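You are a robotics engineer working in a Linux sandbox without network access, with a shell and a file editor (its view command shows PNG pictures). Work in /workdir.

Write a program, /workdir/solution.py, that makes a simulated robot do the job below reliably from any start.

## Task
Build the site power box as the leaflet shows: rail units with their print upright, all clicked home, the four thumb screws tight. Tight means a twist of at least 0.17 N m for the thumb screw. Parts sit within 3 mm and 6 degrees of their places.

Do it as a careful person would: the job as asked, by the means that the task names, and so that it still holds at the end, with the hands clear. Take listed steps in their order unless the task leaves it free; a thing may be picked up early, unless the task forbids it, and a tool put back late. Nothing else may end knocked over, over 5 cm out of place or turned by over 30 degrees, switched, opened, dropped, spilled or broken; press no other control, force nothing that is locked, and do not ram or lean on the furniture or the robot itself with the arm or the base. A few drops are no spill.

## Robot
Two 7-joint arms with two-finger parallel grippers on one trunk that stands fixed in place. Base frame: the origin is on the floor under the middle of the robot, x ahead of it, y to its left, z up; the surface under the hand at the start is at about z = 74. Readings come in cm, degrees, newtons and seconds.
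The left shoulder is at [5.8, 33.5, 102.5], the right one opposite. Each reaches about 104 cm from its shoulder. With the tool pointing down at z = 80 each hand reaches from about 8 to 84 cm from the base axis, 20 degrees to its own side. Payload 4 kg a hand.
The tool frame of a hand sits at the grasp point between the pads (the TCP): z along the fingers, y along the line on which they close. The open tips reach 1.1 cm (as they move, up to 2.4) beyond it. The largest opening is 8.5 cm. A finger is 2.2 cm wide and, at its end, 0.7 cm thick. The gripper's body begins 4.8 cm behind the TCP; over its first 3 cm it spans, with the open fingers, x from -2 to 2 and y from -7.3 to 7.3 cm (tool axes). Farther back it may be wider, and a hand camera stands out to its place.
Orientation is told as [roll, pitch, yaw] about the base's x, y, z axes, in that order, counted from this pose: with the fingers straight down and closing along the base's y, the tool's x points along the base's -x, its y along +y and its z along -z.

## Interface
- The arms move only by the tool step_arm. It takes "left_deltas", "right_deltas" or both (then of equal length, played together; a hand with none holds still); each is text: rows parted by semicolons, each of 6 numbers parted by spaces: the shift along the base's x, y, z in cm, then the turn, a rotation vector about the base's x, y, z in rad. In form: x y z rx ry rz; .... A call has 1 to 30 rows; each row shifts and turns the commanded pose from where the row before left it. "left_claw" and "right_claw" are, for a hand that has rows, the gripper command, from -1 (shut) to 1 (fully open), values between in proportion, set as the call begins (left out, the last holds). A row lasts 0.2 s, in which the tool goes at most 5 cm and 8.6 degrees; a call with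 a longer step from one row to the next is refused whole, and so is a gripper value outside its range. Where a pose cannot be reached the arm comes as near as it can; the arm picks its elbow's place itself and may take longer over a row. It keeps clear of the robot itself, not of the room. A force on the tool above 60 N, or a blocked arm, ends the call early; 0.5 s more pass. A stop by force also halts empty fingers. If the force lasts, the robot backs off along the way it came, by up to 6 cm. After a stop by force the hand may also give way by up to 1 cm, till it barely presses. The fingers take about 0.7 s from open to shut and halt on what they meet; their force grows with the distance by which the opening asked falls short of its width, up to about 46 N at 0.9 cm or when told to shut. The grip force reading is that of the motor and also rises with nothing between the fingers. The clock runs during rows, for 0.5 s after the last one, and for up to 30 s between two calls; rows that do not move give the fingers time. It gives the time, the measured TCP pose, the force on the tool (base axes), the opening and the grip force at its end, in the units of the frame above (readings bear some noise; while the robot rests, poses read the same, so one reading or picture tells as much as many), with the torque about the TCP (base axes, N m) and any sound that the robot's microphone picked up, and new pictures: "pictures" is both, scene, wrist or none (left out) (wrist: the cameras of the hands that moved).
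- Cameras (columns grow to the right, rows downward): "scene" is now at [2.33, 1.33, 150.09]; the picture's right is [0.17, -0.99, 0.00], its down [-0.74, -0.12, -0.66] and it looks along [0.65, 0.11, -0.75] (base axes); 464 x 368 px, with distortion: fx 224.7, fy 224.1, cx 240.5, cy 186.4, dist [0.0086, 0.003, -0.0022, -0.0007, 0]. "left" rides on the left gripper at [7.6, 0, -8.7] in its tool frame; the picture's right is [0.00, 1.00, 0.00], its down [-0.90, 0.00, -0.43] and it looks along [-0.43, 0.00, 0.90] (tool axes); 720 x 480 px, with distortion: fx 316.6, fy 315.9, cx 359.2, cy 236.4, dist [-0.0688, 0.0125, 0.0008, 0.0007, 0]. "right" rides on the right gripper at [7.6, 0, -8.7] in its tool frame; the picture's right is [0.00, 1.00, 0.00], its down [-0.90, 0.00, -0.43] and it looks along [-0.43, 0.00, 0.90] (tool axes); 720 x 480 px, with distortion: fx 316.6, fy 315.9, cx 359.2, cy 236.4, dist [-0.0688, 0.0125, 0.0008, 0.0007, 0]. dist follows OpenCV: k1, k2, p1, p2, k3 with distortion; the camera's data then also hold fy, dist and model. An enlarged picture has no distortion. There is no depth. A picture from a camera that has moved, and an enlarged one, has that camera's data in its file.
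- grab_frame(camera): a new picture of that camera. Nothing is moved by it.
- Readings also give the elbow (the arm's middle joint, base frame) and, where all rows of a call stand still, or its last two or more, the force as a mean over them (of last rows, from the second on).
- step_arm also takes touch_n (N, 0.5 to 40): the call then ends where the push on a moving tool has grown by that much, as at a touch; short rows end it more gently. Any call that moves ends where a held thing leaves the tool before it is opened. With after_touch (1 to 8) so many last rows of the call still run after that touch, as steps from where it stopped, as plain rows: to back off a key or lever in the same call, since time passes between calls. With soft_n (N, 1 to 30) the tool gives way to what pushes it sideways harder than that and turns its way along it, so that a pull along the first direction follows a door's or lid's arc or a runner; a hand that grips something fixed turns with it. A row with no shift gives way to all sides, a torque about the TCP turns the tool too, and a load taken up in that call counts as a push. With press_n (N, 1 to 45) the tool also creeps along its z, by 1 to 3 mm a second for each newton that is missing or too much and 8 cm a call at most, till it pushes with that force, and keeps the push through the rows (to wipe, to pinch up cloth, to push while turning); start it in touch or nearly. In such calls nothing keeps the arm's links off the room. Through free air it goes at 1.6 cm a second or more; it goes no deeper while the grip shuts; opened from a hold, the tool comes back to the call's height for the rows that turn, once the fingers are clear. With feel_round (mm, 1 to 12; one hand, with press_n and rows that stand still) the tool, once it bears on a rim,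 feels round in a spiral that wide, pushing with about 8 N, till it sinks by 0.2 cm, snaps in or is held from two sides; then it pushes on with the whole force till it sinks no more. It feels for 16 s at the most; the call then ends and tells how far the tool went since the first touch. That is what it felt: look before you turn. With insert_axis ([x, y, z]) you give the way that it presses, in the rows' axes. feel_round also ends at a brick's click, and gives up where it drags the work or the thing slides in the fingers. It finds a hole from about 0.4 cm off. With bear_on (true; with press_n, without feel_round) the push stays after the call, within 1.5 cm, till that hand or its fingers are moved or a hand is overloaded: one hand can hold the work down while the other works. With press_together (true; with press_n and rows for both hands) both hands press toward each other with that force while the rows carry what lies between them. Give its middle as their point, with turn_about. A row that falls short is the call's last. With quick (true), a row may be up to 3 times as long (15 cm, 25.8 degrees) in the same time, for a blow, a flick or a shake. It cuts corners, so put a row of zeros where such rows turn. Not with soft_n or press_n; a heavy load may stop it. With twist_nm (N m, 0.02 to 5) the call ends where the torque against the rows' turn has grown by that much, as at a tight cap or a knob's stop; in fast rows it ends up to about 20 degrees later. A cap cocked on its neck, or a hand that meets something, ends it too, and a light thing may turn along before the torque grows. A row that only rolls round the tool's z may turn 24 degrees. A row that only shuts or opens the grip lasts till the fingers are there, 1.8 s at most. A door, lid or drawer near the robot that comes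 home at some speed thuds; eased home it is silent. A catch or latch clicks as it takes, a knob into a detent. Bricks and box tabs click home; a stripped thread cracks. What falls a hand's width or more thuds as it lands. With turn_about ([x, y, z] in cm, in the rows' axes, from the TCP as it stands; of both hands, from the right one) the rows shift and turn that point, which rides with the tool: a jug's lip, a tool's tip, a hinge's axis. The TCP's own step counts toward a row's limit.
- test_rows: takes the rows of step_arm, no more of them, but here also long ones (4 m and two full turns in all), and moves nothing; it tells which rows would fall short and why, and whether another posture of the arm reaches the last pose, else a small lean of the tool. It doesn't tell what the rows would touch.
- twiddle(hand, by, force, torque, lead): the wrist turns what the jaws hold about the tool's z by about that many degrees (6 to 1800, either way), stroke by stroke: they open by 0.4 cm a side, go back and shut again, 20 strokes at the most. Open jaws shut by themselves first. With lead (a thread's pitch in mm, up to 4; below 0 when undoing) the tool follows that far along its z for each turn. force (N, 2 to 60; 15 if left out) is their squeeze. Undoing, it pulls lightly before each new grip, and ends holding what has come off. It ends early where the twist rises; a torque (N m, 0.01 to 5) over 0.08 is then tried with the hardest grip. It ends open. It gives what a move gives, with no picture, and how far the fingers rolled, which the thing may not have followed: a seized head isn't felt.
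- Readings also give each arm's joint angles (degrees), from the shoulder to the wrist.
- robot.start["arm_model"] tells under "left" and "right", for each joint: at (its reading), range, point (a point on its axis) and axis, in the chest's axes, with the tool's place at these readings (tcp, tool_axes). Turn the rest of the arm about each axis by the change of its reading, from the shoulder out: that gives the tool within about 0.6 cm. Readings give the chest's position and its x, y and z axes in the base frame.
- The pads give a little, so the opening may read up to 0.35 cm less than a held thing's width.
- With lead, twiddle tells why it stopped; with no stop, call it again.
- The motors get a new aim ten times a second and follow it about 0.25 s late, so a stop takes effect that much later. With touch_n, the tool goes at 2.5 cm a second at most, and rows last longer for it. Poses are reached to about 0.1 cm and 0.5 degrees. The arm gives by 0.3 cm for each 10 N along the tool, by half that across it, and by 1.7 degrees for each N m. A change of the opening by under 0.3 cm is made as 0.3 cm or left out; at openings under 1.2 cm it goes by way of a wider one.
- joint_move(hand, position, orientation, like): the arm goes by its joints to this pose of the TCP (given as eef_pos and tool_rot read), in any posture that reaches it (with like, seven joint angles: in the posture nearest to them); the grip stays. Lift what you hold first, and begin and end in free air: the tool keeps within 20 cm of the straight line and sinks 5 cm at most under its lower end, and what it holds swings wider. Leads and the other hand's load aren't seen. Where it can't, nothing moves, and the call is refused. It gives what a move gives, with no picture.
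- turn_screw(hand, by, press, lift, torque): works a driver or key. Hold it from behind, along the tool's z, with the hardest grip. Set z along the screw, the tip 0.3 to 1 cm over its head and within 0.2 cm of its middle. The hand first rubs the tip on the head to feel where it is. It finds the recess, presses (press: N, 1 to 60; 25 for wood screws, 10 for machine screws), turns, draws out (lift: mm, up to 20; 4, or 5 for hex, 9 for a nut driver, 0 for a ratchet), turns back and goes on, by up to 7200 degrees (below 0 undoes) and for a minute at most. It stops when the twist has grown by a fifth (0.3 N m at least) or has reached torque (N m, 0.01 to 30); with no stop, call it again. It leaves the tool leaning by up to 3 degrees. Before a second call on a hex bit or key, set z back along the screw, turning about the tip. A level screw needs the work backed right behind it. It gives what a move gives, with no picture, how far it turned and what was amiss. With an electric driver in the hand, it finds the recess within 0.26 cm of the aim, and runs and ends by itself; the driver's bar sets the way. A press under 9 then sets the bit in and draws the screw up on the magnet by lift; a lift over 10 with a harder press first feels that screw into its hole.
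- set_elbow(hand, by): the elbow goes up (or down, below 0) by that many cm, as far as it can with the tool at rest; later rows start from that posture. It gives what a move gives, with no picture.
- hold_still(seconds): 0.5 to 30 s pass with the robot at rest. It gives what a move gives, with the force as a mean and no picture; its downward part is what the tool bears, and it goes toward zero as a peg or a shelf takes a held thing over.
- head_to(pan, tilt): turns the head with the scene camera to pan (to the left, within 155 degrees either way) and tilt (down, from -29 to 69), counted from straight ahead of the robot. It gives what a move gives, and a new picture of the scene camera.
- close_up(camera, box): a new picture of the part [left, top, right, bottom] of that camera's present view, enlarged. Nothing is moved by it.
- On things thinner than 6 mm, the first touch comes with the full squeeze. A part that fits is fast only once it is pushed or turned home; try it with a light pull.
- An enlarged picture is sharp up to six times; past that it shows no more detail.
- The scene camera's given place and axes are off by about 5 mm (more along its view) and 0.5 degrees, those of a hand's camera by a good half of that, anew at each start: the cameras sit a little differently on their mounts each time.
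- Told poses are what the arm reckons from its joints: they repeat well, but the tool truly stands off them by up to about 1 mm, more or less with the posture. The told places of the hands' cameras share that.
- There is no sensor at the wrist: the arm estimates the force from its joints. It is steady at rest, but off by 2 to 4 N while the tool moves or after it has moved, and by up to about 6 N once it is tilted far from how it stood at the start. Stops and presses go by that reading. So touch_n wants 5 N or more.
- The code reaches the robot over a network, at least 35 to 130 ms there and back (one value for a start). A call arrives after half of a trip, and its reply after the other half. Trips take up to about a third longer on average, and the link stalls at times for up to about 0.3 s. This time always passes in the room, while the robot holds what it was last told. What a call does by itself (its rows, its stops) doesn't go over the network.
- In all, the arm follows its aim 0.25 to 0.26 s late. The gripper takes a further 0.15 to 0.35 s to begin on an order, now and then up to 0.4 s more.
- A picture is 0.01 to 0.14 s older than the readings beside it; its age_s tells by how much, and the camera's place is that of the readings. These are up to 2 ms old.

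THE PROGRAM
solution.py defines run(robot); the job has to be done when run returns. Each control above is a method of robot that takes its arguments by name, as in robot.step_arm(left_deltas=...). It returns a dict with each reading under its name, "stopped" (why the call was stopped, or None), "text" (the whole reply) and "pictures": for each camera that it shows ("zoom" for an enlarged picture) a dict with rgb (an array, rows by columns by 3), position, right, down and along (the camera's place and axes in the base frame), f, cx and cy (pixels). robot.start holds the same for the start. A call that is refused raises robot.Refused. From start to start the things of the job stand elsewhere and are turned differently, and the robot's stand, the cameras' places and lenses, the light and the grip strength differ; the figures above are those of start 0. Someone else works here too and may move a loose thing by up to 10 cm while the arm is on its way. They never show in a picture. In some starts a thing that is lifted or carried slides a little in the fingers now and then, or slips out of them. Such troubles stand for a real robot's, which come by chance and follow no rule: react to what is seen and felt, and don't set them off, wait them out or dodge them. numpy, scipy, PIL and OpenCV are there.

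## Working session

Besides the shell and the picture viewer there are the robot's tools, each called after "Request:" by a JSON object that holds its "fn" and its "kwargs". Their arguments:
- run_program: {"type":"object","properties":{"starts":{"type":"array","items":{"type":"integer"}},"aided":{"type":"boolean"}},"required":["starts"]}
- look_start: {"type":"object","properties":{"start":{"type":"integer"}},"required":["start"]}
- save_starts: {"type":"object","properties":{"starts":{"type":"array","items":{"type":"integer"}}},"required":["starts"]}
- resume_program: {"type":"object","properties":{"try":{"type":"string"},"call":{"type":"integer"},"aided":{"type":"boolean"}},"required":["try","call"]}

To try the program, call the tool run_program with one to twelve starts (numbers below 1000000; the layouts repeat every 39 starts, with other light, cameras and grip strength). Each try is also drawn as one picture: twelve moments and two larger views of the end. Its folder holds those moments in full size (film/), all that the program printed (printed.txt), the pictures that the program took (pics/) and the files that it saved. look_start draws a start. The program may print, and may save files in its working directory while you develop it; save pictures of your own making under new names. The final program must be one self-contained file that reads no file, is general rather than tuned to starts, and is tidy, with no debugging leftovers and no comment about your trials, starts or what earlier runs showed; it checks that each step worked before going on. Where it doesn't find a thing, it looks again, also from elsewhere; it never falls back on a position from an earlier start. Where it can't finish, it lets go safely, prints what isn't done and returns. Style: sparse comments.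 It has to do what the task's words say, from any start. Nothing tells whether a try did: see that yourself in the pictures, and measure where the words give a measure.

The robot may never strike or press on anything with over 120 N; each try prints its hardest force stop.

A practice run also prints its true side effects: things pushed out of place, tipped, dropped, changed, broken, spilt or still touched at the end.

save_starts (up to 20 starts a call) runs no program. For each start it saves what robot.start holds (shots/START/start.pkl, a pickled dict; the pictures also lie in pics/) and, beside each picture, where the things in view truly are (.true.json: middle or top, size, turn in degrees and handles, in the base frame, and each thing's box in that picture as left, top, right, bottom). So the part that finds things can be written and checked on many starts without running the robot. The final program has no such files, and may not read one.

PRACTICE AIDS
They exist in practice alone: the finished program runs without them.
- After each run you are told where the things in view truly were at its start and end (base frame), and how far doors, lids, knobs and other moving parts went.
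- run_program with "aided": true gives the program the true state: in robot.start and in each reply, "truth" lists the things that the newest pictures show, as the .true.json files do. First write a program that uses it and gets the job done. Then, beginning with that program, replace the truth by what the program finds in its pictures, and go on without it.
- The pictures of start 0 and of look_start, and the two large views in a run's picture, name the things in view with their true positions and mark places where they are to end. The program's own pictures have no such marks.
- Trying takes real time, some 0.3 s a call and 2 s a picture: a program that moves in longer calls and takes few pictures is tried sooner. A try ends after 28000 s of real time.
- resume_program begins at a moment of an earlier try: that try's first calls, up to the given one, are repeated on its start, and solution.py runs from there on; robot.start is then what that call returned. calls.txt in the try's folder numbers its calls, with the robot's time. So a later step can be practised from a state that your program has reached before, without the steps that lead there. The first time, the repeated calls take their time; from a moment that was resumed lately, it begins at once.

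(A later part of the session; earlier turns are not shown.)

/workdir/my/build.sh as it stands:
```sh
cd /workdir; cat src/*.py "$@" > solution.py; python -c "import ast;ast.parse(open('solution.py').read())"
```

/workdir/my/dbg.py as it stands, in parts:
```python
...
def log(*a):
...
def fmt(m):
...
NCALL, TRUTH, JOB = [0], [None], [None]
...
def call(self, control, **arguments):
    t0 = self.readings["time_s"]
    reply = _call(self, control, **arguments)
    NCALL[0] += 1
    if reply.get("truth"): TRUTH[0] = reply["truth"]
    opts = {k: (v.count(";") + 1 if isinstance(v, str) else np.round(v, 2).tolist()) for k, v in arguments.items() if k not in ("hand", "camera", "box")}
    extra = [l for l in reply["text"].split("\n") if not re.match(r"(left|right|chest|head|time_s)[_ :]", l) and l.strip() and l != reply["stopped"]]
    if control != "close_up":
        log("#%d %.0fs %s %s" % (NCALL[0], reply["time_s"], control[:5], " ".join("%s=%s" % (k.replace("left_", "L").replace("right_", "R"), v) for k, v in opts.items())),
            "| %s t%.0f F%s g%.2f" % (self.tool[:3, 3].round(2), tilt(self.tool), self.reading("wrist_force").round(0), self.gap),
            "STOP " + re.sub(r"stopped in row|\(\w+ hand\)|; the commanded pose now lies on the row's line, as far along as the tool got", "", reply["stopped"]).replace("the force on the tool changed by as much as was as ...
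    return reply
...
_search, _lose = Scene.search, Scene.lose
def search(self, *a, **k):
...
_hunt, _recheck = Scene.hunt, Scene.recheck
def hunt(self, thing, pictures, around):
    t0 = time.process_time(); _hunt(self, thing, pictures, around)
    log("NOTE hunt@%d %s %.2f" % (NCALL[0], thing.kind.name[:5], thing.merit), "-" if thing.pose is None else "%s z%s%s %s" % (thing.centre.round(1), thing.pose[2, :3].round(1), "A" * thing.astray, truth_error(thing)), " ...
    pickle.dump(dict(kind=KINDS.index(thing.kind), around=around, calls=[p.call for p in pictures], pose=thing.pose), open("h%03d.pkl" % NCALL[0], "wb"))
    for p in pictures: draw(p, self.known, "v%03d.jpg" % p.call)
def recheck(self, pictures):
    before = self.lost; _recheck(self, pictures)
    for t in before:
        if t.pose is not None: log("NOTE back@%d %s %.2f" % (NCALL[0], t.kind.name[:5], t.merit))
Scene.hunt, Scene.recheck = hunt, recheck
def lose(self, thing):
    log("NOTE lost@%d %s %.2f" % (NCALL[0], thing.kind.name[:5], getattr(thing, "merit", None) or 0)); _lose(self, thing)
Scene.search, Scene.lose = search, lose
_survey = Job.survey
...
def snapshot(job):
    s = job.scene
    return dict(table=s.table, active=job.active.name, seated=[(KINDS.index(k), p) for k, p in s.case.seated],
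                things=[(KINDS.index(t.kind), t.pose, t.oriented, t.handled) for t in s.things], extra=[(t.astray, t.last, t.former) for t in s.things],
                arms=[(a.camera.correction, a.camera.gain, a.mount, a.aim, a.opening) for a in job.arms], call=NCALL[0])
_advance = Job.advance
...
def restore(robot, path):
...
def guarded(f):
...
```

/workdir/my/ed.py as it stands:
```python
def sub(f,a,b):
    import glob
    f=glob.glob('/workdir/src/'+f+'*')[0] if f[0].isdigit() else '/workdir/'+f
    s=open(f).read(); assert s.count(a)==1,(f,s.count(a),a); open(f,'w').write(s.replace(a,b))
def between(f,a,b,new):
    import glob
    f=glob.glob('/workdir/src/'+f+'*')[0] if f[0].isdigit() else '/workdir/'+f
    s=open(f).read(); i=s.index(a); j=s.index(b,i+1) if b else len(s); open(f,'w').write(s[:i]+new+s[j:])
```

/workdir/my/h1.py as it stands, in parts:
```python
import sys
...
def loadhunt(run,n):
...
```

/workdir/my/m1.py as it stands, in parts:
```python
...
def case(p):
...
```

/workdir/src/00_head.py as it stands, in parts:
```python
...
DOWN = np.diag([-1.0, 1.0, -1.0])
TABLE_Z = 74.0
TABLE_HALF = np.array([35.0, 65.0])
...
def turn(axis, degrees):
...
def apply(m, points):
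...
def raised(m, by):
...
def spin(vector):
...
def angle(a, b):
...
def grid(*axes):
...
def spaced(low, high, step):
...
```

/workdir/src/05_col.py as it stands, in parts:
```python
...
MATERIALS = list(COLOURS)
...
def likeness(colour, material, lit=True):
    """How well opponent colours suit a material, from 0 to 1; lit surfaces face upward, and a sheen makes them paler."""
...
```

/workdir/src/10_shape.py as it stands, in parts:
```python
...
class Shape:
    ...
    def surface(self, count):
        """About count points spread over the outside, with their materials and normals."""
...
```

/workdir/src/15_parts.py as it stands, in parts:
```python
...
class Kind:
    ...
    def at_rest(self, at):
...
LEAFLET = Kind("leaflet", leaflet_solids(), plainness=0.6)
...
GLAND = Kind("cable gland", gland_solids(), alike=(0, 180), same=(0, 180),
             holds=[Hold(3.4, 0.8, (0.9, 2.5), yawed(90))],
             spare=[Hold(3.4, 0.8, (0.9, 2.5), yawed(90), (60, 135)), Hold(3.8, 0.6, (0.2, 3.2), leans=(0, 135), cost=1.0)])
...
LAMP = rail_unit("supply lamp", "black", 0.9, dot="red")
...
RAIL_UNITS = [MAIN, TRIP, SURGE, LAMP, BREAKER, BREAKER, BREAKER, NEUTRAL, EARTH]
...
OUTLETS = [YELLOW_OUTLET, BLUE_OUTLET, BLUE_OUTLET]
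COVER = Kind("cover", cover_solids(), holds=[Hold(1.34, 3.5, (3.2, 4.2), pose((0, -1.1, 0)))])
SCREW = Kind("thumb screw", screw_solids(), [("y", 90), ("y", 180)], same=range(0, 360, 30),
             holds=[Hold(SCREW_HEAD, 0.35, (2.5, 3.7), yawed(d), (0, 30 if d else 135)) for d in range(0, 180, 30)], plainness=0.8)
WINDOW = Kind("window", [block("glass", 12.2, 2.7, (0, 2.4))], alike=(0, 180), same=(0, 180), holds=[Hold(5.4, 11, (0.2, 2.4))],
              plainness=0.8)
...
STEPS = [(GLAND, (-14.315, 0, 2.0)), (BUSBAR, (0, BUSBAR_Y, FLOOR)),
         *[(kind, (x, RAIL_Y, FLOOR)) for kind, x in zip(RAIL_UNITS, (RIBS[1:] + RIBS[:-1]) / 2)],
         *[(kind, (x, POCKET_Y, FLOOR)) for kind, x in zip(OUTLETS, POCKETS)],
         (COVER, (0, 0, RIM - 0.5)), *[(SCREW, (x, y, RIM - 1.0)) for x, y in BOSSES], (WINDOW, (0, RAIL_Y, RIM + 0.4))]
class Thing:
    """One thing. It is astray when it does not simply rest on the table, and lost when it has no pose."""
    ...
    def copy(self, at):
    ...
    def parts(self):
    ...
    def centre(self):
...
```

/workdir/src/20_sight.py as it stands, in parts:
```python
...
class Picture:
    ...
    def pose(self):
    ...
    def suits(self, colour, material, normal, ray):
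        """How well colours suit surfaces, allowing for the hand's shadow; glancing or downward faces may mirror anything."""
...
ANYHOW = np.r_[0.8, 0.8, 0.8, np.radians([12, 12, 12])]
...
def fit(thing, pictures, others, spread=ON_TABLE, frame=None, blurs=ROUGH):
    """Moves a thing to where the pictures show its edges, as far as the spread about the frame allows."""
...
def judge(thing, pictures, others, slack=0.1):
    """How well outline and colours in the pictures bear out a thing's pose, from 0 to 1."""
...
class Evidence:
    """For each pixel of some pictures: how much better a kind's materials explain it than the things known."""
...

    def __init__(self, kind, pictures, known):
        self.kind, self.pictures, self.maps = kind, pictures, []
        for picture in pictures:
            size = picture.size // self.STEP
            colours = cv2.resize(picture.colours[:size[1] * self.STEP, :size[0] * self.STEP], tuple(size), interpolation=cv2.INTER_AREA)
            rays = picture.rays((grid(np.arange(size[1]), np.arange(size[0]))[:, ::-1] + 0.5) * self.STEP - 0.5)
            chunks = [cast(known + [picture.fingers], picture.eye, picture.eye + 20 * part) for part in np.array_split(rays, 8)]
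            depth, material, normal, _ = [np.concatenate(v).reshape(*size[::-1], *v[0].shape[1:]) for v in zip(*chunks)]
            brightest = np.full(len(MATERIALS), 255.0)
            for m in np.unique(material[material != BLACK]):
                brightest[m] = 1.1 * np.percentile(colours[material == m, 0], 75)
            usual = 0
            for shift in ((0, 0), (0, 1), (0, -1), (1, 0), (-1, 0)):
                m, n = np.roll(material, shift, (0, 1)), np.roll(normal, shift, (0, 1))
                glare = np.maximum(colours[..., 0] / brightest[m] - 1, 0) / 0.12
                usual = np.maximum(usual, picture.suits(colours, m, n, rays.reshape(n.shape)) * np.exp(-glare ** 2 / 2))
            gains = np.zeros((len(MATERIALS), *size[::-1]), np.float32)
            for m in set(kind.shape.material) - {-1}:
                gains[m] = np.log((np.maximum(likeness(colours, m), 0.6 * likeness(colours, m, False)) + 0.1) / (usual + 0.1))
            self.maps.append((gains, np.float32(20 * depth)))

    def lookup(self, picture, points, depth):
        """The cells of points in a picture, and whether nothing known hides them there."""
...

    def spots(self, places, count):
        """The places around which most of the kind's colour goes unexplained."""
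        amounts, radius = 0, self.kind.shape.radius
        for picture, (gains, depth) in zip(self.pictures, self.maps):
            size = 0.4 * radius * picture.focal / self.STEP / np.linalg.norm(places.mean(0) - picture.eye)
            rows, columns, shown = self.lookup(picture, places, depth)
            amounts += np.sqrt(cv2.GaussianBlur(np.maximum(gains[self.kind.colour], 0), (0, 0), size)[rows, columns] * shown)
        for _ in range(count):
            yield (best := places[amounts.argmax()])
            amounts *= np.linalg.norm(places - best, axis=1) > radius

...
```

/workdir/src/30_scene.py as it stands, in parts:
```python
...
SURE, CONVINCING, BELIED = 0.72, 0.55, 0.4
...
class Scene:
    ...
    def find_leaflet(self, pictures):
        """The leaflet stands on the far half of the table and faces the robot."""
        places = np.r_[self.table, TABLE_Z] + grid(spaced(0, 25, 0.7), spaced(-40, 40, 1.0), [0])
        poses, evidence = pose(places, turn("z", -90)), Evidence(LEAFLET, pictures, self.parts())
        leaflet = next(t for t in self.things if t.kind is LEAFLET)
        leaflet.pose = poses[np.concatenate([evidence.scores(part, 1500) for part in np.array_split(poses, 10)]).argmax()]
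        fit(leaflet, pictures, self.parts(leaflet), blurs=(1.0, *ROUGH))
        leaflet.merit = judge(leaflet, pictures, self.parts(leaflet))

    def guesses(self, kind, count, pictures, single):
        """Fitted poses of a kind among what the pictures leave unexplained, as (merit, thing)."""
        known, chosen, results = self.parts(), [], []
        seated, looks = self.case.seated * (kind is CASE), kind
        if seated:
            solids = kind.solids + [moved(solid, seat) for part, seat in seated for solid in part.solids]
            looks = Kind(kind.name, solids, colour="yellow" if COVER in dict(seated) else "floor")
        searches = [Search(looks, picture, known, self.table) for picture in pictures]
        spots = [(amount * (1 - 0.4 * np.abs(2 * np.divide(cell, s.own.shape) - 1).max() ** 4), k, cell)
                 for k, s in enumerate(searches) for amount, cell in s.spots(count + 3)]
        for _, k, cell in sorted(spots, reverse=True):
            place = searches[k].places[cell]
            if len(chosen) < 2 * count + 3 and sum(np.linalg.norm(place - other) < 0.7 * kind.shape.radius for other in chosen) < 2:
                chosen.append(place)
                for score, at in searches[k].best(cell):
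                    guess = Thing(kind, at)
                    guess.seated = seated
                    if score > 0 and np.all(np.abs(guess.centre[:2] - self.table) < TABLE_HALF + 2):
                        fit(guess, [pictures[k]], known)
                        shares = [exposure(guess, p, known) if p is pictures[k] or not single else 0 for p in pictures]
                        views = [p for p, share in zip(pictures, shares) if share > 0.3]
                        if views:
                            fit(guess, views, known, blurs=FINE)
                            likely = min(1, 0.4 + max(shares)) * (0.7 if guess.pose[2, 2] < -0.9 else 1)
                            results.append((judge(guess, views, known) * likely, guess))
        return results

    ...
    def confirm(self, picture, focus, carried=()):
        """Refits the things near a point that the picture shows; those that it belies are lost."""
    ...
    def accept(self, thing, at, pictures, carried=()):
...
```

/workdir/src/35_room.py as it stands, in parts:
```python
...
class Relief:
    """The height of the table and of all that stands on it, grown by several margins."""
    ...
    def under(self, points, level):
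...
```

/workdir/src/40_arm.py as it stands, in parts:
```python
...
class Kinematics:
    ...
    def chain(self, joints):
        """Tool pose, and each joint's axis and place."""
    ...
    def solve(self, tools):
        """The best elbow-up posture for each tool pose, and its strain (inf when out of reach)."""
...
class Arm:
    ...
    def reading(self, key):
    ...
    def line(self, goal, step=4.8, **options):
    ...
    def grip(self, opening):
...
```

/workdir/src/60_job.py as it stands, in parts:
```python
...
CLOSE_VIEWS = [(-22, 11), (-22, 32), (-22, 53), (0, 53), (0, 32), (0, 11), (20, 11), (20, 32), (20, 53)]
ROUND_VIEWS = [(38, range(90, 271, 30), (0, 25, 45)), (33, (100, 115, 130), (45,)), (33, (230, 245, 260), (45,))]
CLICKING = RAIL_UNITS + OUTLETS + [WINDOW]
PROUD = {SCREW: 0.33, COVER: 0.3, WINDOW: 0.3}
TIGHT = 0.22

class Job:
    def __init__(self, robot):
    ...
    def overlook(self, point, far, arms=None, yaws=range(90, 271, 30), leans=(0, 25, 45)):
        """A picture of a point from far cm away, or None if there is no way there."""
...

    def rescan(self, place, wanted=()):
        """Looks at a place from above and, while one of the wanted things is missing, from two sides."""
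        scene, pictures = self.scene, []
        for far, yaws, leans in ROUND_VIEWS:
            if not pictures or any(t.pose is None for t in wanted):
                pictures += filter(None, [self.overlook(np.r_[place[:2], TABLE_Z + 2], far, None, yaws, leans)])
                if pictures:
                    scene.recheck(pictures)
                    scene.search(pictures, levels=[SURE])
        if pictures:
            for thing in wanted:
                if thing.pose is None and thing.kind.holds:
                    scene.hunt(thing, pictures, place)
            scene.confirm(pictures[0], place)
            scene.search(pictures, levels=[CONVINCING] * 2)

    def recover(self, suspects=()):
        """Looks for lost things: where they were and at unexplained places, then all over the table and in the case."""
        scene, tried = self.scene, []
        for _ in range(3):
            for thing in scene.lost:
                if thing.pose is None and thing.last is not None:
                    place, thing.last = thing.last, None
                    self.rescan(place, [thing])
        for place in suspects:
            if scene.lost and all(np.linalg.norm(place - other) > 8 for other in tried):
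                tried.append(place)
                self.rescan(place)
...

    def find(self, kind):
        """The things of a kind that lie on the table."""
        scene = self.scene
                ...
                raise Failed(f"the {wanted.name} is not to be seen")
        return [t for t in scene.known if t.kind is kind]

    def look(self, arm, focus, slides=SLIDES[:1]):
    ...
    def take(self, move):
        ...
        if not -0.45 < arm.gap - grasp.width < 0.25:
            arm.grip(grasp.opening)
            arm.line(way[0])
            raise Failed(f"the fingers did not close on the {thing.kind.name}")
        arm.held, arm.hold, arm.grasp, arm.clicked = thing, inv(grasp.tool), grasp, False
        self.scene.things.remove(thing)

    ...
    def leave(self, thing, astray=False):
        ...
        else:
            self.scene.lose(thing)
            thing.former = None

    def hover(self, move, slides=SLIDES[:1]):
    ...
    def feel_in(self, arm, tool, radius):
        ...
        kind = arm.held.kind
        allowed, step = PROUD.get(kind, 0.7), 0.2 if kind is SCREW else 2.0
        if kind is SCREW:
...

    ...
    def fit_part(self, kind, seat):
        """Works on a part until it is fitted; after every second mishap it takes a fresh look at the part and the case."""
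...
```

View /workdir/my/m.png

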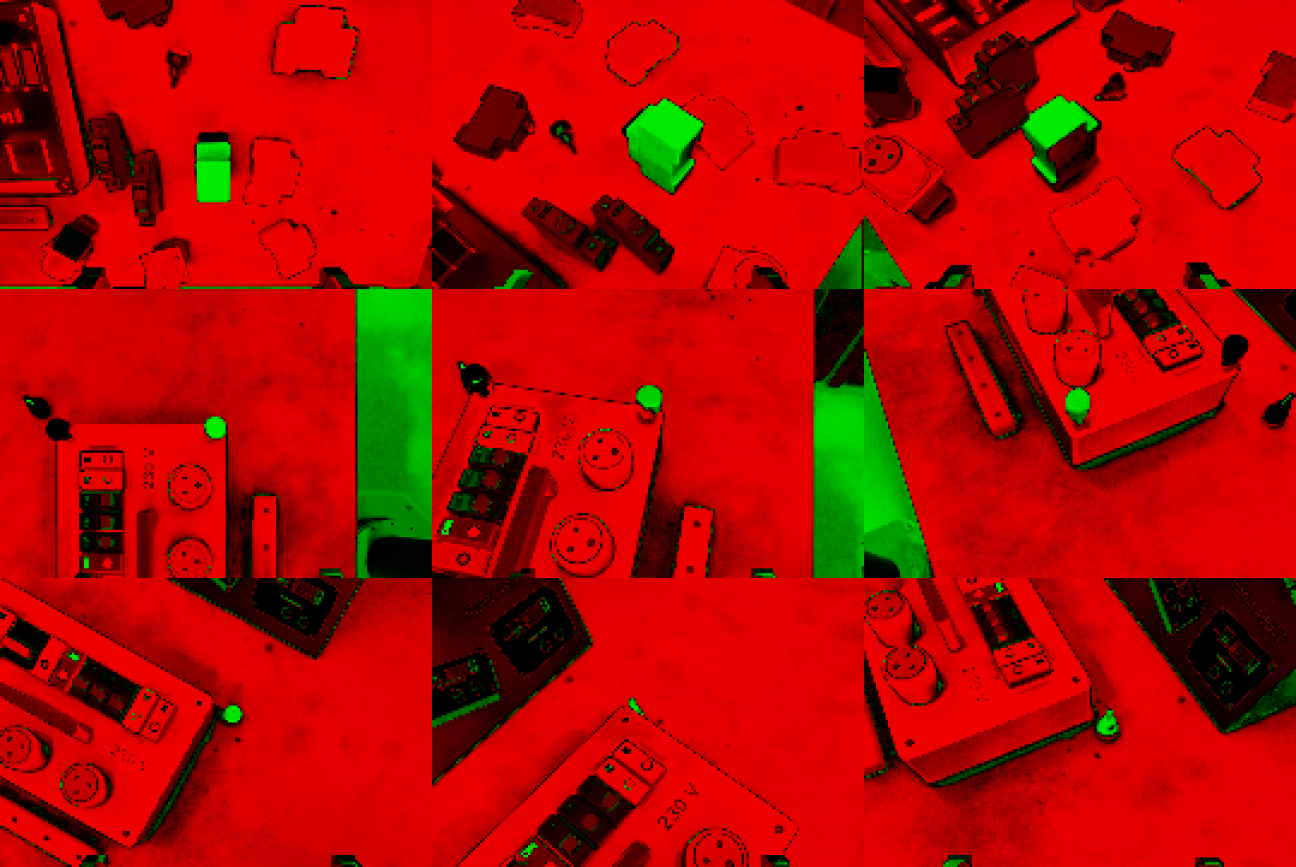

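```bash
cd /workdir/my; cat > /tmp/e.py <<'E'
from ed import *
sub('20','''    def __init__(self, kind, pictures, known):
        self.kind, self.pictures, self.maps = kind, pictures, []''','''    def __init__(self, kind, pictures, known, table):
        self.kind, self.pictures, self.maps = kind, pictures, []''')
sub('20','''            depth, material, normal, _ = [np.concatenate(v).reshape(*size[::-1], *v[0].shape[1:]) for v in zip(*chunks)]
''','''            depth, material, normal, owner = [np.concatenate(v).reshape(*size[::-1], *v[0].shape[1:]) for v in zip(*chunks)]
            rays = rays.reshape(normal.shape)
            beyond = (owner < 0) & np.any(np.abs((picture.eye + 20 * depth[..., None] * rays)[..., :2] - table) > TABLE_HALF - 0.4, -1)
''')
sub('20','picture.suits(colours, m, n, rays.reshape(n.shape))','picture.suits(colours, m, n, rays)')
sub('20','''            gains = np.zeros((len(MATERIALS)''','''            usual = np.maximum(usual, beyond * likeness(colours, MATERIALS.index("steel"), False))
            gains = np.zeros((len(MATERIALS)''')
between('20','    def spots(self, places, count)',None,'''    def spots(self, around, relief, count):
        """The places near a point at which most of the kind's colour goes unexplained, as (amount, place)."""
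        amounts, shape = 0, self.kind.shape
        places = around + grid(spaced(-24, 24, 0.6), spaced(-24, 24, 0.6), [0])
        places[:, 2] = relief.under(places, 0) + min(shape.centre[2], 2)
        for picture, (gains, depth) in zip(self.pictures, self.maps):
            size = 0.4 * shape.radius * picture.focal / self.STEP / np.linalg.norm(places.mean(0) - picture.eye)
            rows, columns, shown = self.lookup(picture, places, depth)
            amounts += np.sqrt(cv2.GaussianBlur(np.maximum(gains[self.kind.colour], 0), (0, 0), size)[rows, columns] * shown)
        for _ in range(count):
            yield amounts.max() / len(self.pictures), (best := places[amounts.argmax()])
            amounts *= np.linalg.norm(places - best, axis=1) > 1.3 * shape.radius

    def poses(self, spot, relief):
        """Likely poses near a spot, as (score, pose): some with any turn, and one for each side that may be down."""
        sides = np.concatenate([turn("x", (0, 90, 180, 270)), turn("y", (90, 270))])
        found = self.breed(spot, relief, Rotation.random(3000, 0).as_matrix(), np.ones(3), 40, 4)
        return found + [best for side in sides for best in self.breed(spot, relief, turn("z", np.arange(0, 360, 0.7)) @ side, (0.2, 0.2, 1), 8, 1)]

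    def breed(self, spot, relief, turns, freedom, width, count):
        """Improves poses that rest on the relief by random changes, keeping unlike ones."""
        shape, random = self.kind.shape, np.random.default_rng(0)
        middles = spot + 0.25 * shape.radius * random.normal(size=(len(turns), 3))
        points = apply(pose(middles - turns @ shape.centre, turns), shape.surface(250)[0])
        middles[:, 2] += np.percentile(relief.under(points, 0) - points[..., 2], 97, axis=1)
        for spread in (0.3, 0.25, 0.2, 0.15, 0.1, 0.07, 0.05, 0):
            poses = pose(middles - turns @ shape.centre, turns)
            points = apply(poses, shape.surface(250)[0])
            sunk = relief.under(points, 0) - points[..., 2]
            scores = self.scores(poses) - 2 * np.clip(sunk - 0.3, 0, 1).mean(1) - 0.1 * np.maximum(-0.3 - sunk.max(1), 0)
            kept, open_ = [], np.ones(len(poses), bool)
            while len(kept) < (width if spread else count) and open_.any():
                kept.append(k := np.flatnonzero(open_)[scores[open_].argmax()])
                open_ &= (np.linalg.norm(middles - middles[k], axis=1) > (spread or 0.3) * shape.radius) | (angle(turns, turns[k]) > (100 * spread or 25))
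            parents = np.r_[kept, np.repeat(kept, np.linspace(40, 10, len(kept)).astype(int))]
            steps = spread * random.normal(size=(2, len(parents), 3)) * (np.arange(len(parents)) >= len(kept))[:, None]
            turns, middles = spin(steps[0] * freedom) @ turns[parents], middles[parents] + 0.4 * shape.radius * steps[1]
        return list(zip(scores[kept], poses[kept]))
''')
sub('30','Evidence(LEAFLET, pictures, self.parts())','Evidence(LEAFLET, pictures, self.parts(), self.table)')
sub('30','np.all(np.abs(guess.centre[:2] - self.table) < TABLE_HALF + 2)','np.all(np.abs(guess.centre[:2] - self.table) < TABLE_HALF - 1)')
between('30','    def hunt(self','    def recheck','''    def trace(self, thing, pictures, around):
        """Where near a place the pictures hint at a lost thing."""
        known = self.parts()
        amount, spot = next(Evidence(thing.kind, pictures, known, self.table).spots(around, Relief(self.table, known), 1))
        return spot if amount > 0.6 else around

    def hunt(self, thing, pictures, around):
        """Looks near a place for a lost thing in any pose, also on top of others."""
        kind, known = thing.kind, self.parts()
        relief, evidence = Relief(self.table, known), Evidence(kind, pictures, known, self.table)
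        spots = list(evidence.spots(around, relief, 3))
        found = [candidate for amount, spot in spots if amount >= 0.6 * spots[0][0] for candidate in evidence.poses(spot, relief)]
        starts = [at for _, at in sorted(found, key=lambda candidate: -candidate[0])[:12]]
        if self.case.pose is not None:
            starts += [raised(self.case.pose @ pose(place), 0.4) for wanted, place in STEPS[len(self.case.seated):][:1] if wanted is kind]
        guesses = [Thing(kind, at) for at in starts]
        for guess in guesses:
            fit(guess, pictures, known, ANYHOW)
        guesses += [guess.copy(guess.pose @ pose(2 * kind.shape.centre * Z, turn("x", 180))) for guess in guesses if kind in (GLAND, WINDOW)]
        poses, merits = np.array([guess.pose for guess in guesses]), np.array([judge(guess, pictures, known) for guess in guesses])
        scores = evidence.scores(poses, 1000)
        merits *= (scores > 0.02) & (apply(poses, kind.shape.corners)[..., 2].min(1) > TABLE_Z - 0.5)
        best = np.argmax(merits + 0.5 * scores / max(scores.max(), 0.1) + 0.02 * poses[:, 2, 2])
        thing.merit, thing.score = merits[best], scores[best]
        if merits[best] > CONVINCING * kind.plainness:
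            thing.astray, thing.trust = not kind.at_rest(poses[best]), 1
            self.accept(thing, poses[best], pictures)

''')
E
PYTHONPATH=/workdir/my python /tmp/e.py; cd ..; cat > my/h3.py <<'E'
import sys
exec(open('/workdir/my/h1.py').read().split("if __name__")[0])
np.set_printoptions(precision=1,suppress=True)
for a in sys.argv[1:]:
    run,_,ns=a.partition(':'); run=run if '_' in run else '019_start'+run
    for n in map(int,ns.split(',')) if ns else sorted(int(os.path.basename(f)[1:-4]) for f in glob.glob(f'/workdir/runs/{run}/h*.pkl')):
        S,t,P,around,tr,h=loadhunt(run,n); t0=time.time()
        am,sp=next(Evidence(t.kind,P[:1],S.parts(),S.table).spots(around,Relief(S.table,S.parts()),1))
        S.hunt(t,P,around)
        e=''
        if t.pose is not None and tr and t.kind not in (SCREW,WINDOW):
            q=min([q for q in tr if t.kind.name.split()[0] in q['name']] or tr,key=lambda q:np.linalg.norm(q['centre']-t.centre)); e='e%.1f tilt %.0f/%.0f'%(np.linalg.norm(q['centre']-t.centre),q['tilt'],np.degrees(np.arccos(t.pose[2,2])))
        print(run[-2:],n,t.kind.name[:6],'m%.2f s%.2f'%(t.merit,t.score),'-' if t.pose is None else '%s z%s%s%s %s'%(t.centre,t.pose[2,:3],'A'*t.astray,'o'*t.oriented,e),'trace %.2f %s'%(am,'' if t.pose is None else 'd%.0f'%np.linalg.norm((sp-t.centre)[:2])),'%.0fs'%(time.time()-t0),flush=True)
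E
export OMP_NUM_THREADS=1; (python my/h3.py 41 45:43,78,188,234,256,306,314,340,359,407 54 > /tmp/a.txt 2>&1 & python my/h3.py 51:43,141,194,241,447,497,551,789,799,811 > /tmp/b.txt 2>&1; wait); cat /tmp/a.txt /tmp/b.txt
```

```text
41 86 main s m0.91 s1.56 [ 58.9 -10.7  77.6] z[ 1. -0.  0.]Ao e0.1 tilt 89/90 trace 1.27 d1 5s
45 43 cable  m0.92 s1.85 [65.7 17.1 75.8] z[-1. -0.  0.]Ao e0.1 tilt 90/89 trace 1.25 d0 4s
45 78 cable  m0.94 s1.83 [50.  18.9 75.8] z[-1.  0.  0.]Ao e0.2 tilt 90/90 trace 1.27 d0 3s
45 188 earth  m0.47 s0.47 - trace 1.16  4s
45 234 earth  m0.82 s0.41 [ 71.7 -23.1  78. ] z[-0.1 -1.   0. ]Ao e0.3 tilt 89/90 trace 1.01 d2 3s
45 256 earth  m0.84 s0.78 [ 59.  -33.6  78. ] z[ 0. -1.  0.]Ao e0.2 tilt 90/90 trace 1.15 d1 3s
45 306 earth  m0.00 s-0.00 - trace 0.29  5s
45 314 earth  m0.78 s0.68 [ 59.  -33.7  78. ] z[-0. -1.  0.]Ao e0.2 tilt 90/90 trace 1.10 d4 3s
45 340 earth  m0.68 s0.56 [ 59.  -33.6  77.9] z[ 0. -1. -0.]Ao e0.2 tilt 90/90 trace 1.08 d4 3s
45 359 earth  m0.29 s0.57 - trace 1.24  2s
45 407 earth  m0.00 s0.00 - trace 0.29  5s
54 90 main s m0.85 s1.56 [57.7 16.2 80.1] z[-0.   0.9  0.4]Ao e0.1 tilt 67/68 trace 1.22 d1 5s
54 148 earth  m0.87 s0.43 [58.7 12.3 77.6] z[-1.  0.  0.]Ao e0.1 tilt 90/90 trace 0.63 d3 7s
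54 363 circui m0.87 s0.09 [59.2  3.9 78.3] z[0. 0. 1.]Ao e0.2 tilt 0/1 trace 0.55 d3 7s
54 440 earth  m0.96 s1.61 [52.6 -2.6 78.6] z[-0.5  0.9 -0. ]A e0.0 tilt 90/90 trace 1.22 d0 4s
54 512 blue o m0.76 s0.86 [49.7  4.8 78.1] z[-0.8  0.  -0.6]A e0.3 tilt 124/124 trace 1.03 d3 4s
54 620 blue o m0.86 s1.04 [49.6  0.6 77.6] z[ 0.9 -0.   0.5]Ao e0.5 tilt 63/63 trace 1.22 d2 4s
54 656 blue o m0.73 s1.24 [50.   0.5 77.7] z[0.9 0.  0.5]Ao e0.4 tilt 63/59 trace 1.27 d1 4s
54 781 thumb  m0.78 s0.46 [65.2 -6.3 75.9] z[-0.  0. -1.]o  trace 1.06 d0 3s
54 955 thumb  m0.00 s-0.12 - trace 0.67  5s
54 980 thumb  m0.00 s0.00 - trace 0.32  3s
54 994 thumb  m0.00 s0.00 - trace 0.38  3s
54 1008 thumb  m0.00 s0.00 - trace 0.40  3s
51 43 cable  m0.95 s0.82 [64.9  5.9 77.8] z[-0. -0.  1.]Ao e0.1 tilt 0/0 trace 1.23 d26 8s
51 141 main s m0.88 s1.49 [69.3  1.2 78.2] z[ 0. -0.  1.]Ao e0.2 tilt 0/0 trace 1.04 d1 5s
51 194 earth  m0.79 s0.49 [69.7 -2.8 78.4] z[ 0.  -0.1  1. ]Ao e0.2 tilt 5/5 trace 0.52 d3 8s
51 241 surge  m0.83 s0.92 [69.3 -6.7 78. ] z[-0.3 -0.   1. ]Ao e0.1 tilt 17/17 trace 0.94 d1 4s
51 447 earth  m0.94 s0.92 [ 69.2 -19.1  77.8] z[0. 0. 1.]Ao e0.1 tilt 0/1 trace 0.81 d1 6s
51 497 blue o m0.93 s1.37 [59.6 -8.3 78.7] z[-0.  0.  1.]Ao e0.2 tilt 0/0 trace 1.25 d0 7s
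51 551 cover m0.92 s2.03 [65.  -8.4 81.2] z[-0.  0.  1.]Ao e0.2 tilt 0/0 trace 1.08 d18 10s
51 789 thumb  m0.76 s0.93 [ 57.  -21.8  81. ] z[ 0.1 -0.   1. ]Ao  trace 1.26 d2 3s
51 799 thumb  m0.00 s0.00 - trace 0.35  3s
51 811 thumb  m0.00 s0.01 - trace 0.30  4s
```

```bash
cd /workdir/my; grep -n "def trace" ../src/30_scene.py; cat > /tmp/e.py <<'E'
from ed import *
sub('20','''        for _ in range(count):
            yield amounts.max() / len(self.pictures)''','''        amounts *= np.exp(-(np.linalg.norm((places - around)[:, :2], axis=1) / 32) ** 2)
        for _ in range(count):
            yield amounts.max() / len(self.pictures)''')
sub('30','return spot if amount > 0.6 else around','return spot if amount > 0.7 and thing.kind.shape.radius < 10 else around')
between('60','    def rescan(self','    def recover','''    def rescan(self, place, wanted=()):
        """Looks at a place from above and, while one of the wanted things is missing, from two sides."""
        scene, pictures, focus, missing = self.scene, [], place, wanted
        for far, yaws, leans in ROUND_VIEWS:
            if missing and len(pictures) == 1:
                focus = scene.trace(missing[0], pictures, place)
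            if (missing or not pictures) and (picture := self.overlook(np.r_[focus[:2], TABLE_Z + 2], far, None, yaws, leans)):
                pictures.append(picture)
                scene.recheck(pictures)
                scene.search(pictures, levels=[SURE])
                missing = [thing for thing in wanted if thing.pose is None and thing.kind.holds]
        if pictures:
            for thing in missing:
                scene.hunt(thing, pictures, focus)
            scene.confirm(pictures[0], place)
            scene.search(pictures, levels=[CONVINCING] * 2)

''')
sub('60','ROUND_VIEWS = [(38,','ROUND_VIEWS = [(40,')
sub('60','''        """The things of a kind that lie on the table."""''','''        """The loose things of a kind; those astray come before the others."""''')
sub('60','''        return [t for t in scene.known if t.kind is kind]
''','''        things = [t for t in scene.known if t.kind is kind]
        return [t for t in things if t.astray] or things
''')
sub('60','PROUD = {SCREW: 0.33, COVER: 0.3, WINDOW: 0.3}\n','')
sub('60','allowed, step = PROUD.get(kind, 0.7), 0.2 if kind is SCREW else 2.0','allowed, step = 0.7 if kind in RAIL_UNITS + OUTLETS else 0.32, 0.2 if kind is SCREW else 2.0')
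sub('60','''            arm.grip(grasp.opening)
            arm.line(way[0])
            raise''','''            arm.grip(grasp.opening)
            arm.line(raised(way[0], 2))
            self.scene.lose(thing, gone=True)
            raise''')
sub('30','''    def lose(self, thing):
        thing.last, thing.former, thing.pose, thing.shunned = thing.centre, thing.pose, None, []
''','''    def lose(self, thing, gone=False):
        """Gives up a thing's pose; unless it is known to be gone from there, that pose is checked again first."""
        thing.last, thing.former, thing.pose = thing.centre, None if gone else thing.pose, None
''')
sub('60','''            self.scene.lose(thing)
            thing.former = None
''','''            self.scene.lose(thing, gone=True)
''')
sub('60','''                scene.lose(thing)
                thing.former = None
''','''                scene.lose(thing, gone=True)
                thing.shunned = []
''')
D='my/dbg.py'
sub(D,'def lose(self, thing):','def lose(self, thing, gone=False):')
sub(D,'_lose(self, thing)\n','_lose(self, thing, gone)\n')
sub(D,'''    t0 = self.readings["time_s"]
''','''    if control == "joint_move": log("  joints", self.reading("joint angles"), "like", arguments.get("like"), np.round(arguments["position"]), np.round(arguments["orientation"]))
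''')
sub(D,'arms=[(a.camera.correction','joints=[a.reading("joint angles") for a in job.arms], arms=[(a.camera.correction')
sub(D,'''"%s %.2f" % (NCALL[0], thing.kind.name[:5], thing.merit)'''.replace('"%s %.2f"','"NOTE hunt@%d %s %.2f"'),'''"NOTE hunt@%d %s %.2f/%.2f" % (NCALL[0], thing.kind.name[:5], thing.merit, thing.score)''')
E
PYTHONPATH=/workdir/my python /tmp/e.py; cd ..; ls runs/019_start41/s*.pkl | tail -8; sed -n 200,212p runs/019_start41/calls.txt; cat > my/e4.py <<'E'
def run(robot):
    def f():
        job = restore(robot, '/workdir/runs/019_start41/s201.pkl')
        arm = job.arms[1]
        _swing = Arm.swing
        def swing(self, goal):
            j0 = self.reading("joint angles"); j1 = self.kinematics.solve(goal)[0]
            path = np.array([self.kinematics.chain(j0 + t * (j1 - j0))[0][:3, 3] for t in np.linspace(0, 1, 9)])
            log("NOTE swing", j0, j1.round(), path.round().tolist())
            try: _swing(self, goal)
            except Failed as e:
                log("NOTE refused", e)
                for t in (0.25, 0.5, 0.75, 1):
                    j = j0 + t * (j1 - j0); g = self.kinematics.chain(j)[0]
                    euler = Rotation.from_matrix(g[:3, :3] @ DOWN).as_euler("xyz", degrees=True)
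                    try: self.call("joint_move", hand=self.name, position=g[:3, 3].tolist(), orientation=euler.tolist(), like=j.round(1).tolist())
                    except Failed as e: log("NOTE refused part", t, e)
                self.aim = self.tool
        Arm.swing = swing
        _route = Arm.route
        def route(self, start, joints, goal, relief, then):
            r = _route(self, start, joints, goal, relief, then)
            if r is None and start is self.aim:
                log("NOTE noroute", np.round(joints), fmt(start), fmt(goal), self.kinematics.solve(goal)[0].round())
                pickle.dump((start, joints, goal, then), open("r%03d.pkl" % NCALL[0], "wb"))
            return r
        Arm.route = route
        job.fit_part(LAMP, pose(STEPS[5][1]))
    guarded(f)
E
bash my/build.sh my/dbg.py my/e4.py
```

```text
113:    def trace(self, thing, pictures, around):
runs/019_start41/s125.pkl
runs/019_start41/s138.pkl
runs/019_start41/s151.pkl
runs/019_start41/s168.pkl
runs/019_start41/s189.pkl
runs/019_start41/s201.pkl
runs/019_start41/s215.pkl
runs/019_start41/s233.pkl
200 445.6 s step_arm
201 446.6 s step_arm
202 449.3 s step_arm
203 449.3 s close_up
204 451.0 s step_arm
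205 452.9 s step_arm
206 454.5 s step_arm
207 455.5 s step_arm
208 457.8 s step_arm
209 459.0 s step_arm
210 461.6 s step_arm
211 461.7 s close_up
212 462.9 s step_arm
```

```bash
cd /workdir; cat my/e4.py; cat my/dbg.py; ls; wc -l src/*.py
```

```text
def run(robot):
    def f():
        job = restore(robot, '/workdir/runs/019_start41/s201.pkl')
        arm = job.arms[1]
        _swing = Arm.swing
        def swing(self, goal):
            j0 = self.reading("joint angles"); j1 = self.kinematics.solve(goal)[0]
            path = np.array([self.kinematics.chain(j0 + t * (j1 - j0))[0][:3, 3] for t in np.linspace(0, 1, 9)])
            log("NOTE swing", j0, j1.round(), path.round().tolist())
            try: _swing(self, goal)
            except Failed as e:
                log("NOTE refused", e)
                for t in (0.25, 0.5, 0.75, 1):
                    j = j0 + t * (j1 - j0); g = self.kinematics.chain(j)[0]
                    euler = Rotation.from_matrix(g[:3, :3] @ DOWN).as_euler("xyz", degrees=True)
                    try: self.call("joint_move", hand=self.name, position=g[:3, 3].tolist(), orientation=euler.tolist(), like=j.round(1).tolist())
                    except Failed as e: log("NOTE refused part", t, e)
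                self.aim = self.tool
        Arm.swing = swing
        _route = Arm.route
        def route(self, start, joints, goal, relief, then):
            r = _route(self, start, joints, goal, relief, then)
            if r is None and start is self.aim:
                log("NOTE noroute", np.round(joints), fmt(start), fmt(goal), self.kinematics.solve(goal)[0].round())
                pickle.dump((start, joints, goal, then), open("r%03d.pkl" % NCALL[0], "wb"))
            return r
        Arm.route = route
        job.fit_part(LAMP, pose(STEPS[5][1]))
    guarded(f)


# ======== DEBUG
import time, pickle, traceback, os, re
LOG = open("log.txt", "w")
def log(*a):
    print(*a, file=LOG, flush=True)
def fmt(m):
    return "%s t%.0f h%.0f" % (np.round(m[:3, 3], 2), np.degrees(np.arccos(min(1, abs(m[2, 2])))), heading(m))
def diff(a, b):
    d = inv(a) @ b
    return "%s %s" % (np.round(d[:3, 3], 2), np.round(np.degrees(rotvec(d[:3, :3])), 1))
NCALL, TRUTH, JOB = [0], [None], [None]
_call = Arm.call
def call(self, control, **arguments):
    if control == "joint_move": log("  joints", self.reading("joint angles"), "like", arguments.get("like"), np.round(arguments["position"]), np.round(arguments["orientation"]))
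    reply = _call(self, control, **arguments)
    NCALL[0] += 1
    if reply.get("truth"): TRUTH[0] = reply["truth"]
    opts = {k: (v.count(";") + 1 if isinstance(v, str) else np.round(v, 2).tolist()) for k, v in arguments.items() if k not in ("hand", "camera", "box")}
    extra = [l for l in reply["text"].split("\n") if not re.match(r"(left|right|chest|head|time_s)[_ :]", l) and l.strip() and l != reply["stopped"]]
    if control != "close_up":
        log("#%d %.0fs %s %s" % (NCALL[0], reply["time_s"], control[:5], " ".join("%s=%s" % (k.replace("left_", "L").replace("right_", "R"), v) for k, v in opts.items())),
            "| %s t%.0f F%s g%.2f" % (self.tool[:3, 3].round(2), tilt(self.tool), self.reading("wrist_force").round(0), self.gap),
            "STOP " + re.sub(r"stopped in row|\(\w+ hand\)|; the commanded pose now lies on the row's line, as far along as the tool got", "", reply["stopped"]).replace("the force on the tool changed by as much as was asked", "touch") if reply["stopped"] else "", " / ".join(extra)[:VERBOSE])
    return reply
VERBOSE = 400
Arm.call = call
def draw(p, things, name):
    im = p.rgb.copy()
    for t in things:
        if not p.shows(t.centre, -250): continue
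        e = Edges(t, [q for o in things if o is not t for q in o.parts], p, .2)
        if not e.count: continue
        near = (e.weights * np.exp(-(e.offsets / max(.06 / e.pixel, 1.3)) ** 2 / 2)).max(1)
        for u, n, c in zip(p.project(e.points), near, e.crease):
            cv2.circle(im, tuple((u * 16).round().astype(int)), 12, (0, 255, 255) if c else (255, 0, 255) if n > .15 else (255, 255, 0) if n > .04 else (255, 0, 0), -1, cv2.LINE_AA, 4)
    cv2.imwrite(name, im[..., ::-1], [1, 88])
_picture = Arm.picture
LAST = [None]
def picture(self, box, shadow=0.25):
    p = LAST[0] = _picture(self, box, shadow)
    p.call = NCALL[0]
    d = dict(png=cv2.imencode(".png", p.rgb)[1], told=p.told, f=p.focal, cx=p.middle[0], cy=p.middle[1], tool=self.tool, gap=self.gap, shadow=shadow, arm=self.name,
             held=self.held and KINDS.index(self.held.kind), hold=self.hold, planned=self.held and inv(self.grasp.tool), truth=TRUTH[0], snap=snapshot(JOB[0]))
    pickle.dump(d, open("p%03d.pkl" % NCALL[0], "wb"))
    return LAST[0]
Arm.picture = picture
def truth_error(t):
    if not TRUTH[0] or t.kind in (SCREW, WINDOW, STRIP, LEAFLET): return ""
    d = min([q for q in TRUTH[0] if t.kind.name.split()[0] in q["name"]] or TRUTH[0], key=lambda q: np.linalg.norm(q["centre"] - t.centre))
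    return "e%s" % np.round(t.centre - d["centre"], 1)
_look = Job.look
def look(self, arm, focus, *a):
    for t in self.scene.known: t.merit = None
    before, hold = {t: t.pose for t in self.scene.known}, arm.hold
    r = _look(self, arm, focus, *a)
    draw(LAST[0], self.scene.known + ([arm.held] if arm.held else []), "v%03d.jpg" % NCALL[0])
    log("  look v%03d" % NCALL[0], "odd", [o.round() for o in r], "; ".join("%s %.2f %s" % (t.kind.name[:6], t.merit, "LOST" if t.pose is None else "d%.2f%s %s" % (np.linalg.norm(t.centre - apply(p, t.kind.shape.centre)), "o" * t.oriented, truth_error(t))) for t, p in before.items() if t.merit is not None))
    if arm.held: log("  hold %.2f" % arm.held.merit, np.round(apply(arm.hold, arm.held.kind.shape.centre) - apply(hold, arm.held.kind.shape.centre), 2), np.round(np.degrees(rotvec(arm.hold[:3, :3] @ hold[:3, :3].T)), 1), truth_error(arm.held))
    return r
Job.look = look
_take = Job.take
def take(self, move):
    log("TAKE", move.thing.kind.name, move.arm.name, "cost %.1f w%.1f tilt %.0f/%.0f" % (move.cost, move.grasp.width, tilt(move.tool), -1 if move.place is None else tilt(move.goal @ move.grasp.tool)), fmt(move.thing.pose), "astray" * move.thing.astray, "->", "seat" if move.anchor else "any" if move.place is None else fmt(move.goal))
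    return _take(self, move)
Job.take = take
_init = Job.__init__
def init(self, robot):
    _init(self, robot); JOB[0] = self
Job.__init__ = init
_search, _lose = Scene.search, Scene.lose
def search(self, *a, **k):
    before = self.lost; _search(self, *a, **k)
    if 0 < len(before) < 8 and len(self.lost) < len(before): log("NOTE search@%d" % NCALL[0], " ".join("%s:%s" % (t.kind.name[:5], "-" if t.pose is None else "%.2f%s" % (t.merit, t.centre.round().astype(int))) for t in before))
_hunt, _recheck = Scene.hunt, Scene.recheck
def hunt(self, thing, pictures, around):
    t0 = time.process_time(); _hunt(self, thing, pictures, around)
    log("NOTE hunt@%d %s %.2f/%.2f" % (NCALL[0], thing.kind.name[:5], thing.merit, thing.score), "-" if thing.pose is None else "%s z%s%s %s" % (thing.centre.round(1), thing.pose[2, :3].round(1), "A" * thing.astray, truth_error(thing)), "%.0fs" % (time.process_time() - t0))
    pickle.dump(dict(kind=KINDS.index(thing.kind), around=around, calls=[p.call for p in pictures], pose=thing.pose), open("h%03d.pkl" % NCALL[0], "wb"))
    for p in pictures: draw(p, self.known, "v%03d.jpg" % p.call)
def recheck(self, pictures):
    before = self.lost; _recheck(self, pictures)
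    for t in before:
        if t.pose is not None: log("NOTE back@%d %s %.2f" % (NCALL[0], t.kind.name[:5], t.merit))
Scene.hunt, Scene.recheck = hunt, recheck
def lose(self, thing, gone=False):
    log("NOTE lost@%d %s %.2f" % (NCALL[0], thing.kind.name[:5], getattr(thing, "merit", None) or 0)); _lose(self, thing, gone)
Scene.search, Scene.lose = search, lose
_survey = Job.survey
def survey(self):
    _survey(self)
    log("SURVEY lost", [t.kind.name for t in self.scene.lost], "; ".join("%s %.2f%s %s" % (t.kind.name[:6], t.merit, "o" * t.oriented, np.round(t.centre).astype(int)) for t in self.scene.known))
    for a in self.arms: log(" cam", a.camera.gain.round(2), diff(np.eye(4), a.camera.correction))
Job.survey = survey
KINDS = [CASE, LEAFLET, STRIP] + [k for k, _ in STEPS]
def snapshot(job):
    s = job.scene
    return dict(table=s.table, active=job.active.name, seated=[(KINDS.index(k), p) for k, p in s.case.seated],
                things=[(KINDS.index(t.kind), t.pose, t.oriented, t.handled) for t in s.things], extra=[(t.astray, t.last, t.former) for t in s.things],
                joints=[a.reading("joint angles") for a in job.arms], arms=[(a.camera.correction, a.camera.gain, a.mount, a.aim, a.opening) for a in job.arms], call=NCALL[0])
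_advance = Job.advance
def advance(self, kind, seat):
    pickle.dump(snapshot(self), open("s%03d.pkl" % NCALL[0], "wb"))
    log("== %s at call %d cpu %.0f real %.0f" % (kind.name, NCALL[0], time.process_time(), time.time() - T0))
    return _advance(self, kind, seat)
Job.advance = advance
T0 = time.time()
def restore(robot, path):
    d = pickle.load(open(path, "rb"))
    first = pickle.load(open("/workdir/shots/0/start.pkl", "rb"))
    class R:
        start = {**first, **{k: v for k, v in robot.start.items() if k != "pictures"}}
        def __getattr__(self, k): return getattr(robot, k)
    job = Job(R())
    job.scene = Scene(d["table"]); job.scene.things = []
    for k, p, o, h in d["things"]:
        t = job.scene.case if KINDS[k] is CASE else Thing(KINDS[k])
        t.pose, t.oriented, t.handled = p, o, h
        job.scene.things.append(t)
    for t, e in zip(job.scene.things, d.get("extra", [])): t.astray, t.last, t.former = e
    job.scene.case.seated = [(KINDS[k], p) for k, p in d["seated"]]
    for a, v in zip(job.arms, d["arms"]): a.camera.correction, a.camera.gain, a.mount, a.aim, a.opening = v
    job.active = job.arms[HANDS.index(d["active"])]
    NCALL[0] = d["call"]
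    return job
def guarded(f):
    try: f()
    except Exception:
        log(traceback.format_exc()); print(traceback.format_exc().strip().split("\n")[-1])
    print("calls", NCALL[0], "cpu %.0f real %.0f" % (time.process_time(), time.time() - T0))
my
pics
runs
shots
solution.py
src
start0
   111 src/00_head.py
    53 src/05_col.py
   121 src/10_shape.py
   238 src/15_parts.py
   420 src/20_sight.py
   188 src/30_scene.py
   109 src/35_room.py
   250 src/40_arm.py
   206 src/50_plan.py
   383 src/60_job.py
  2079 total
```

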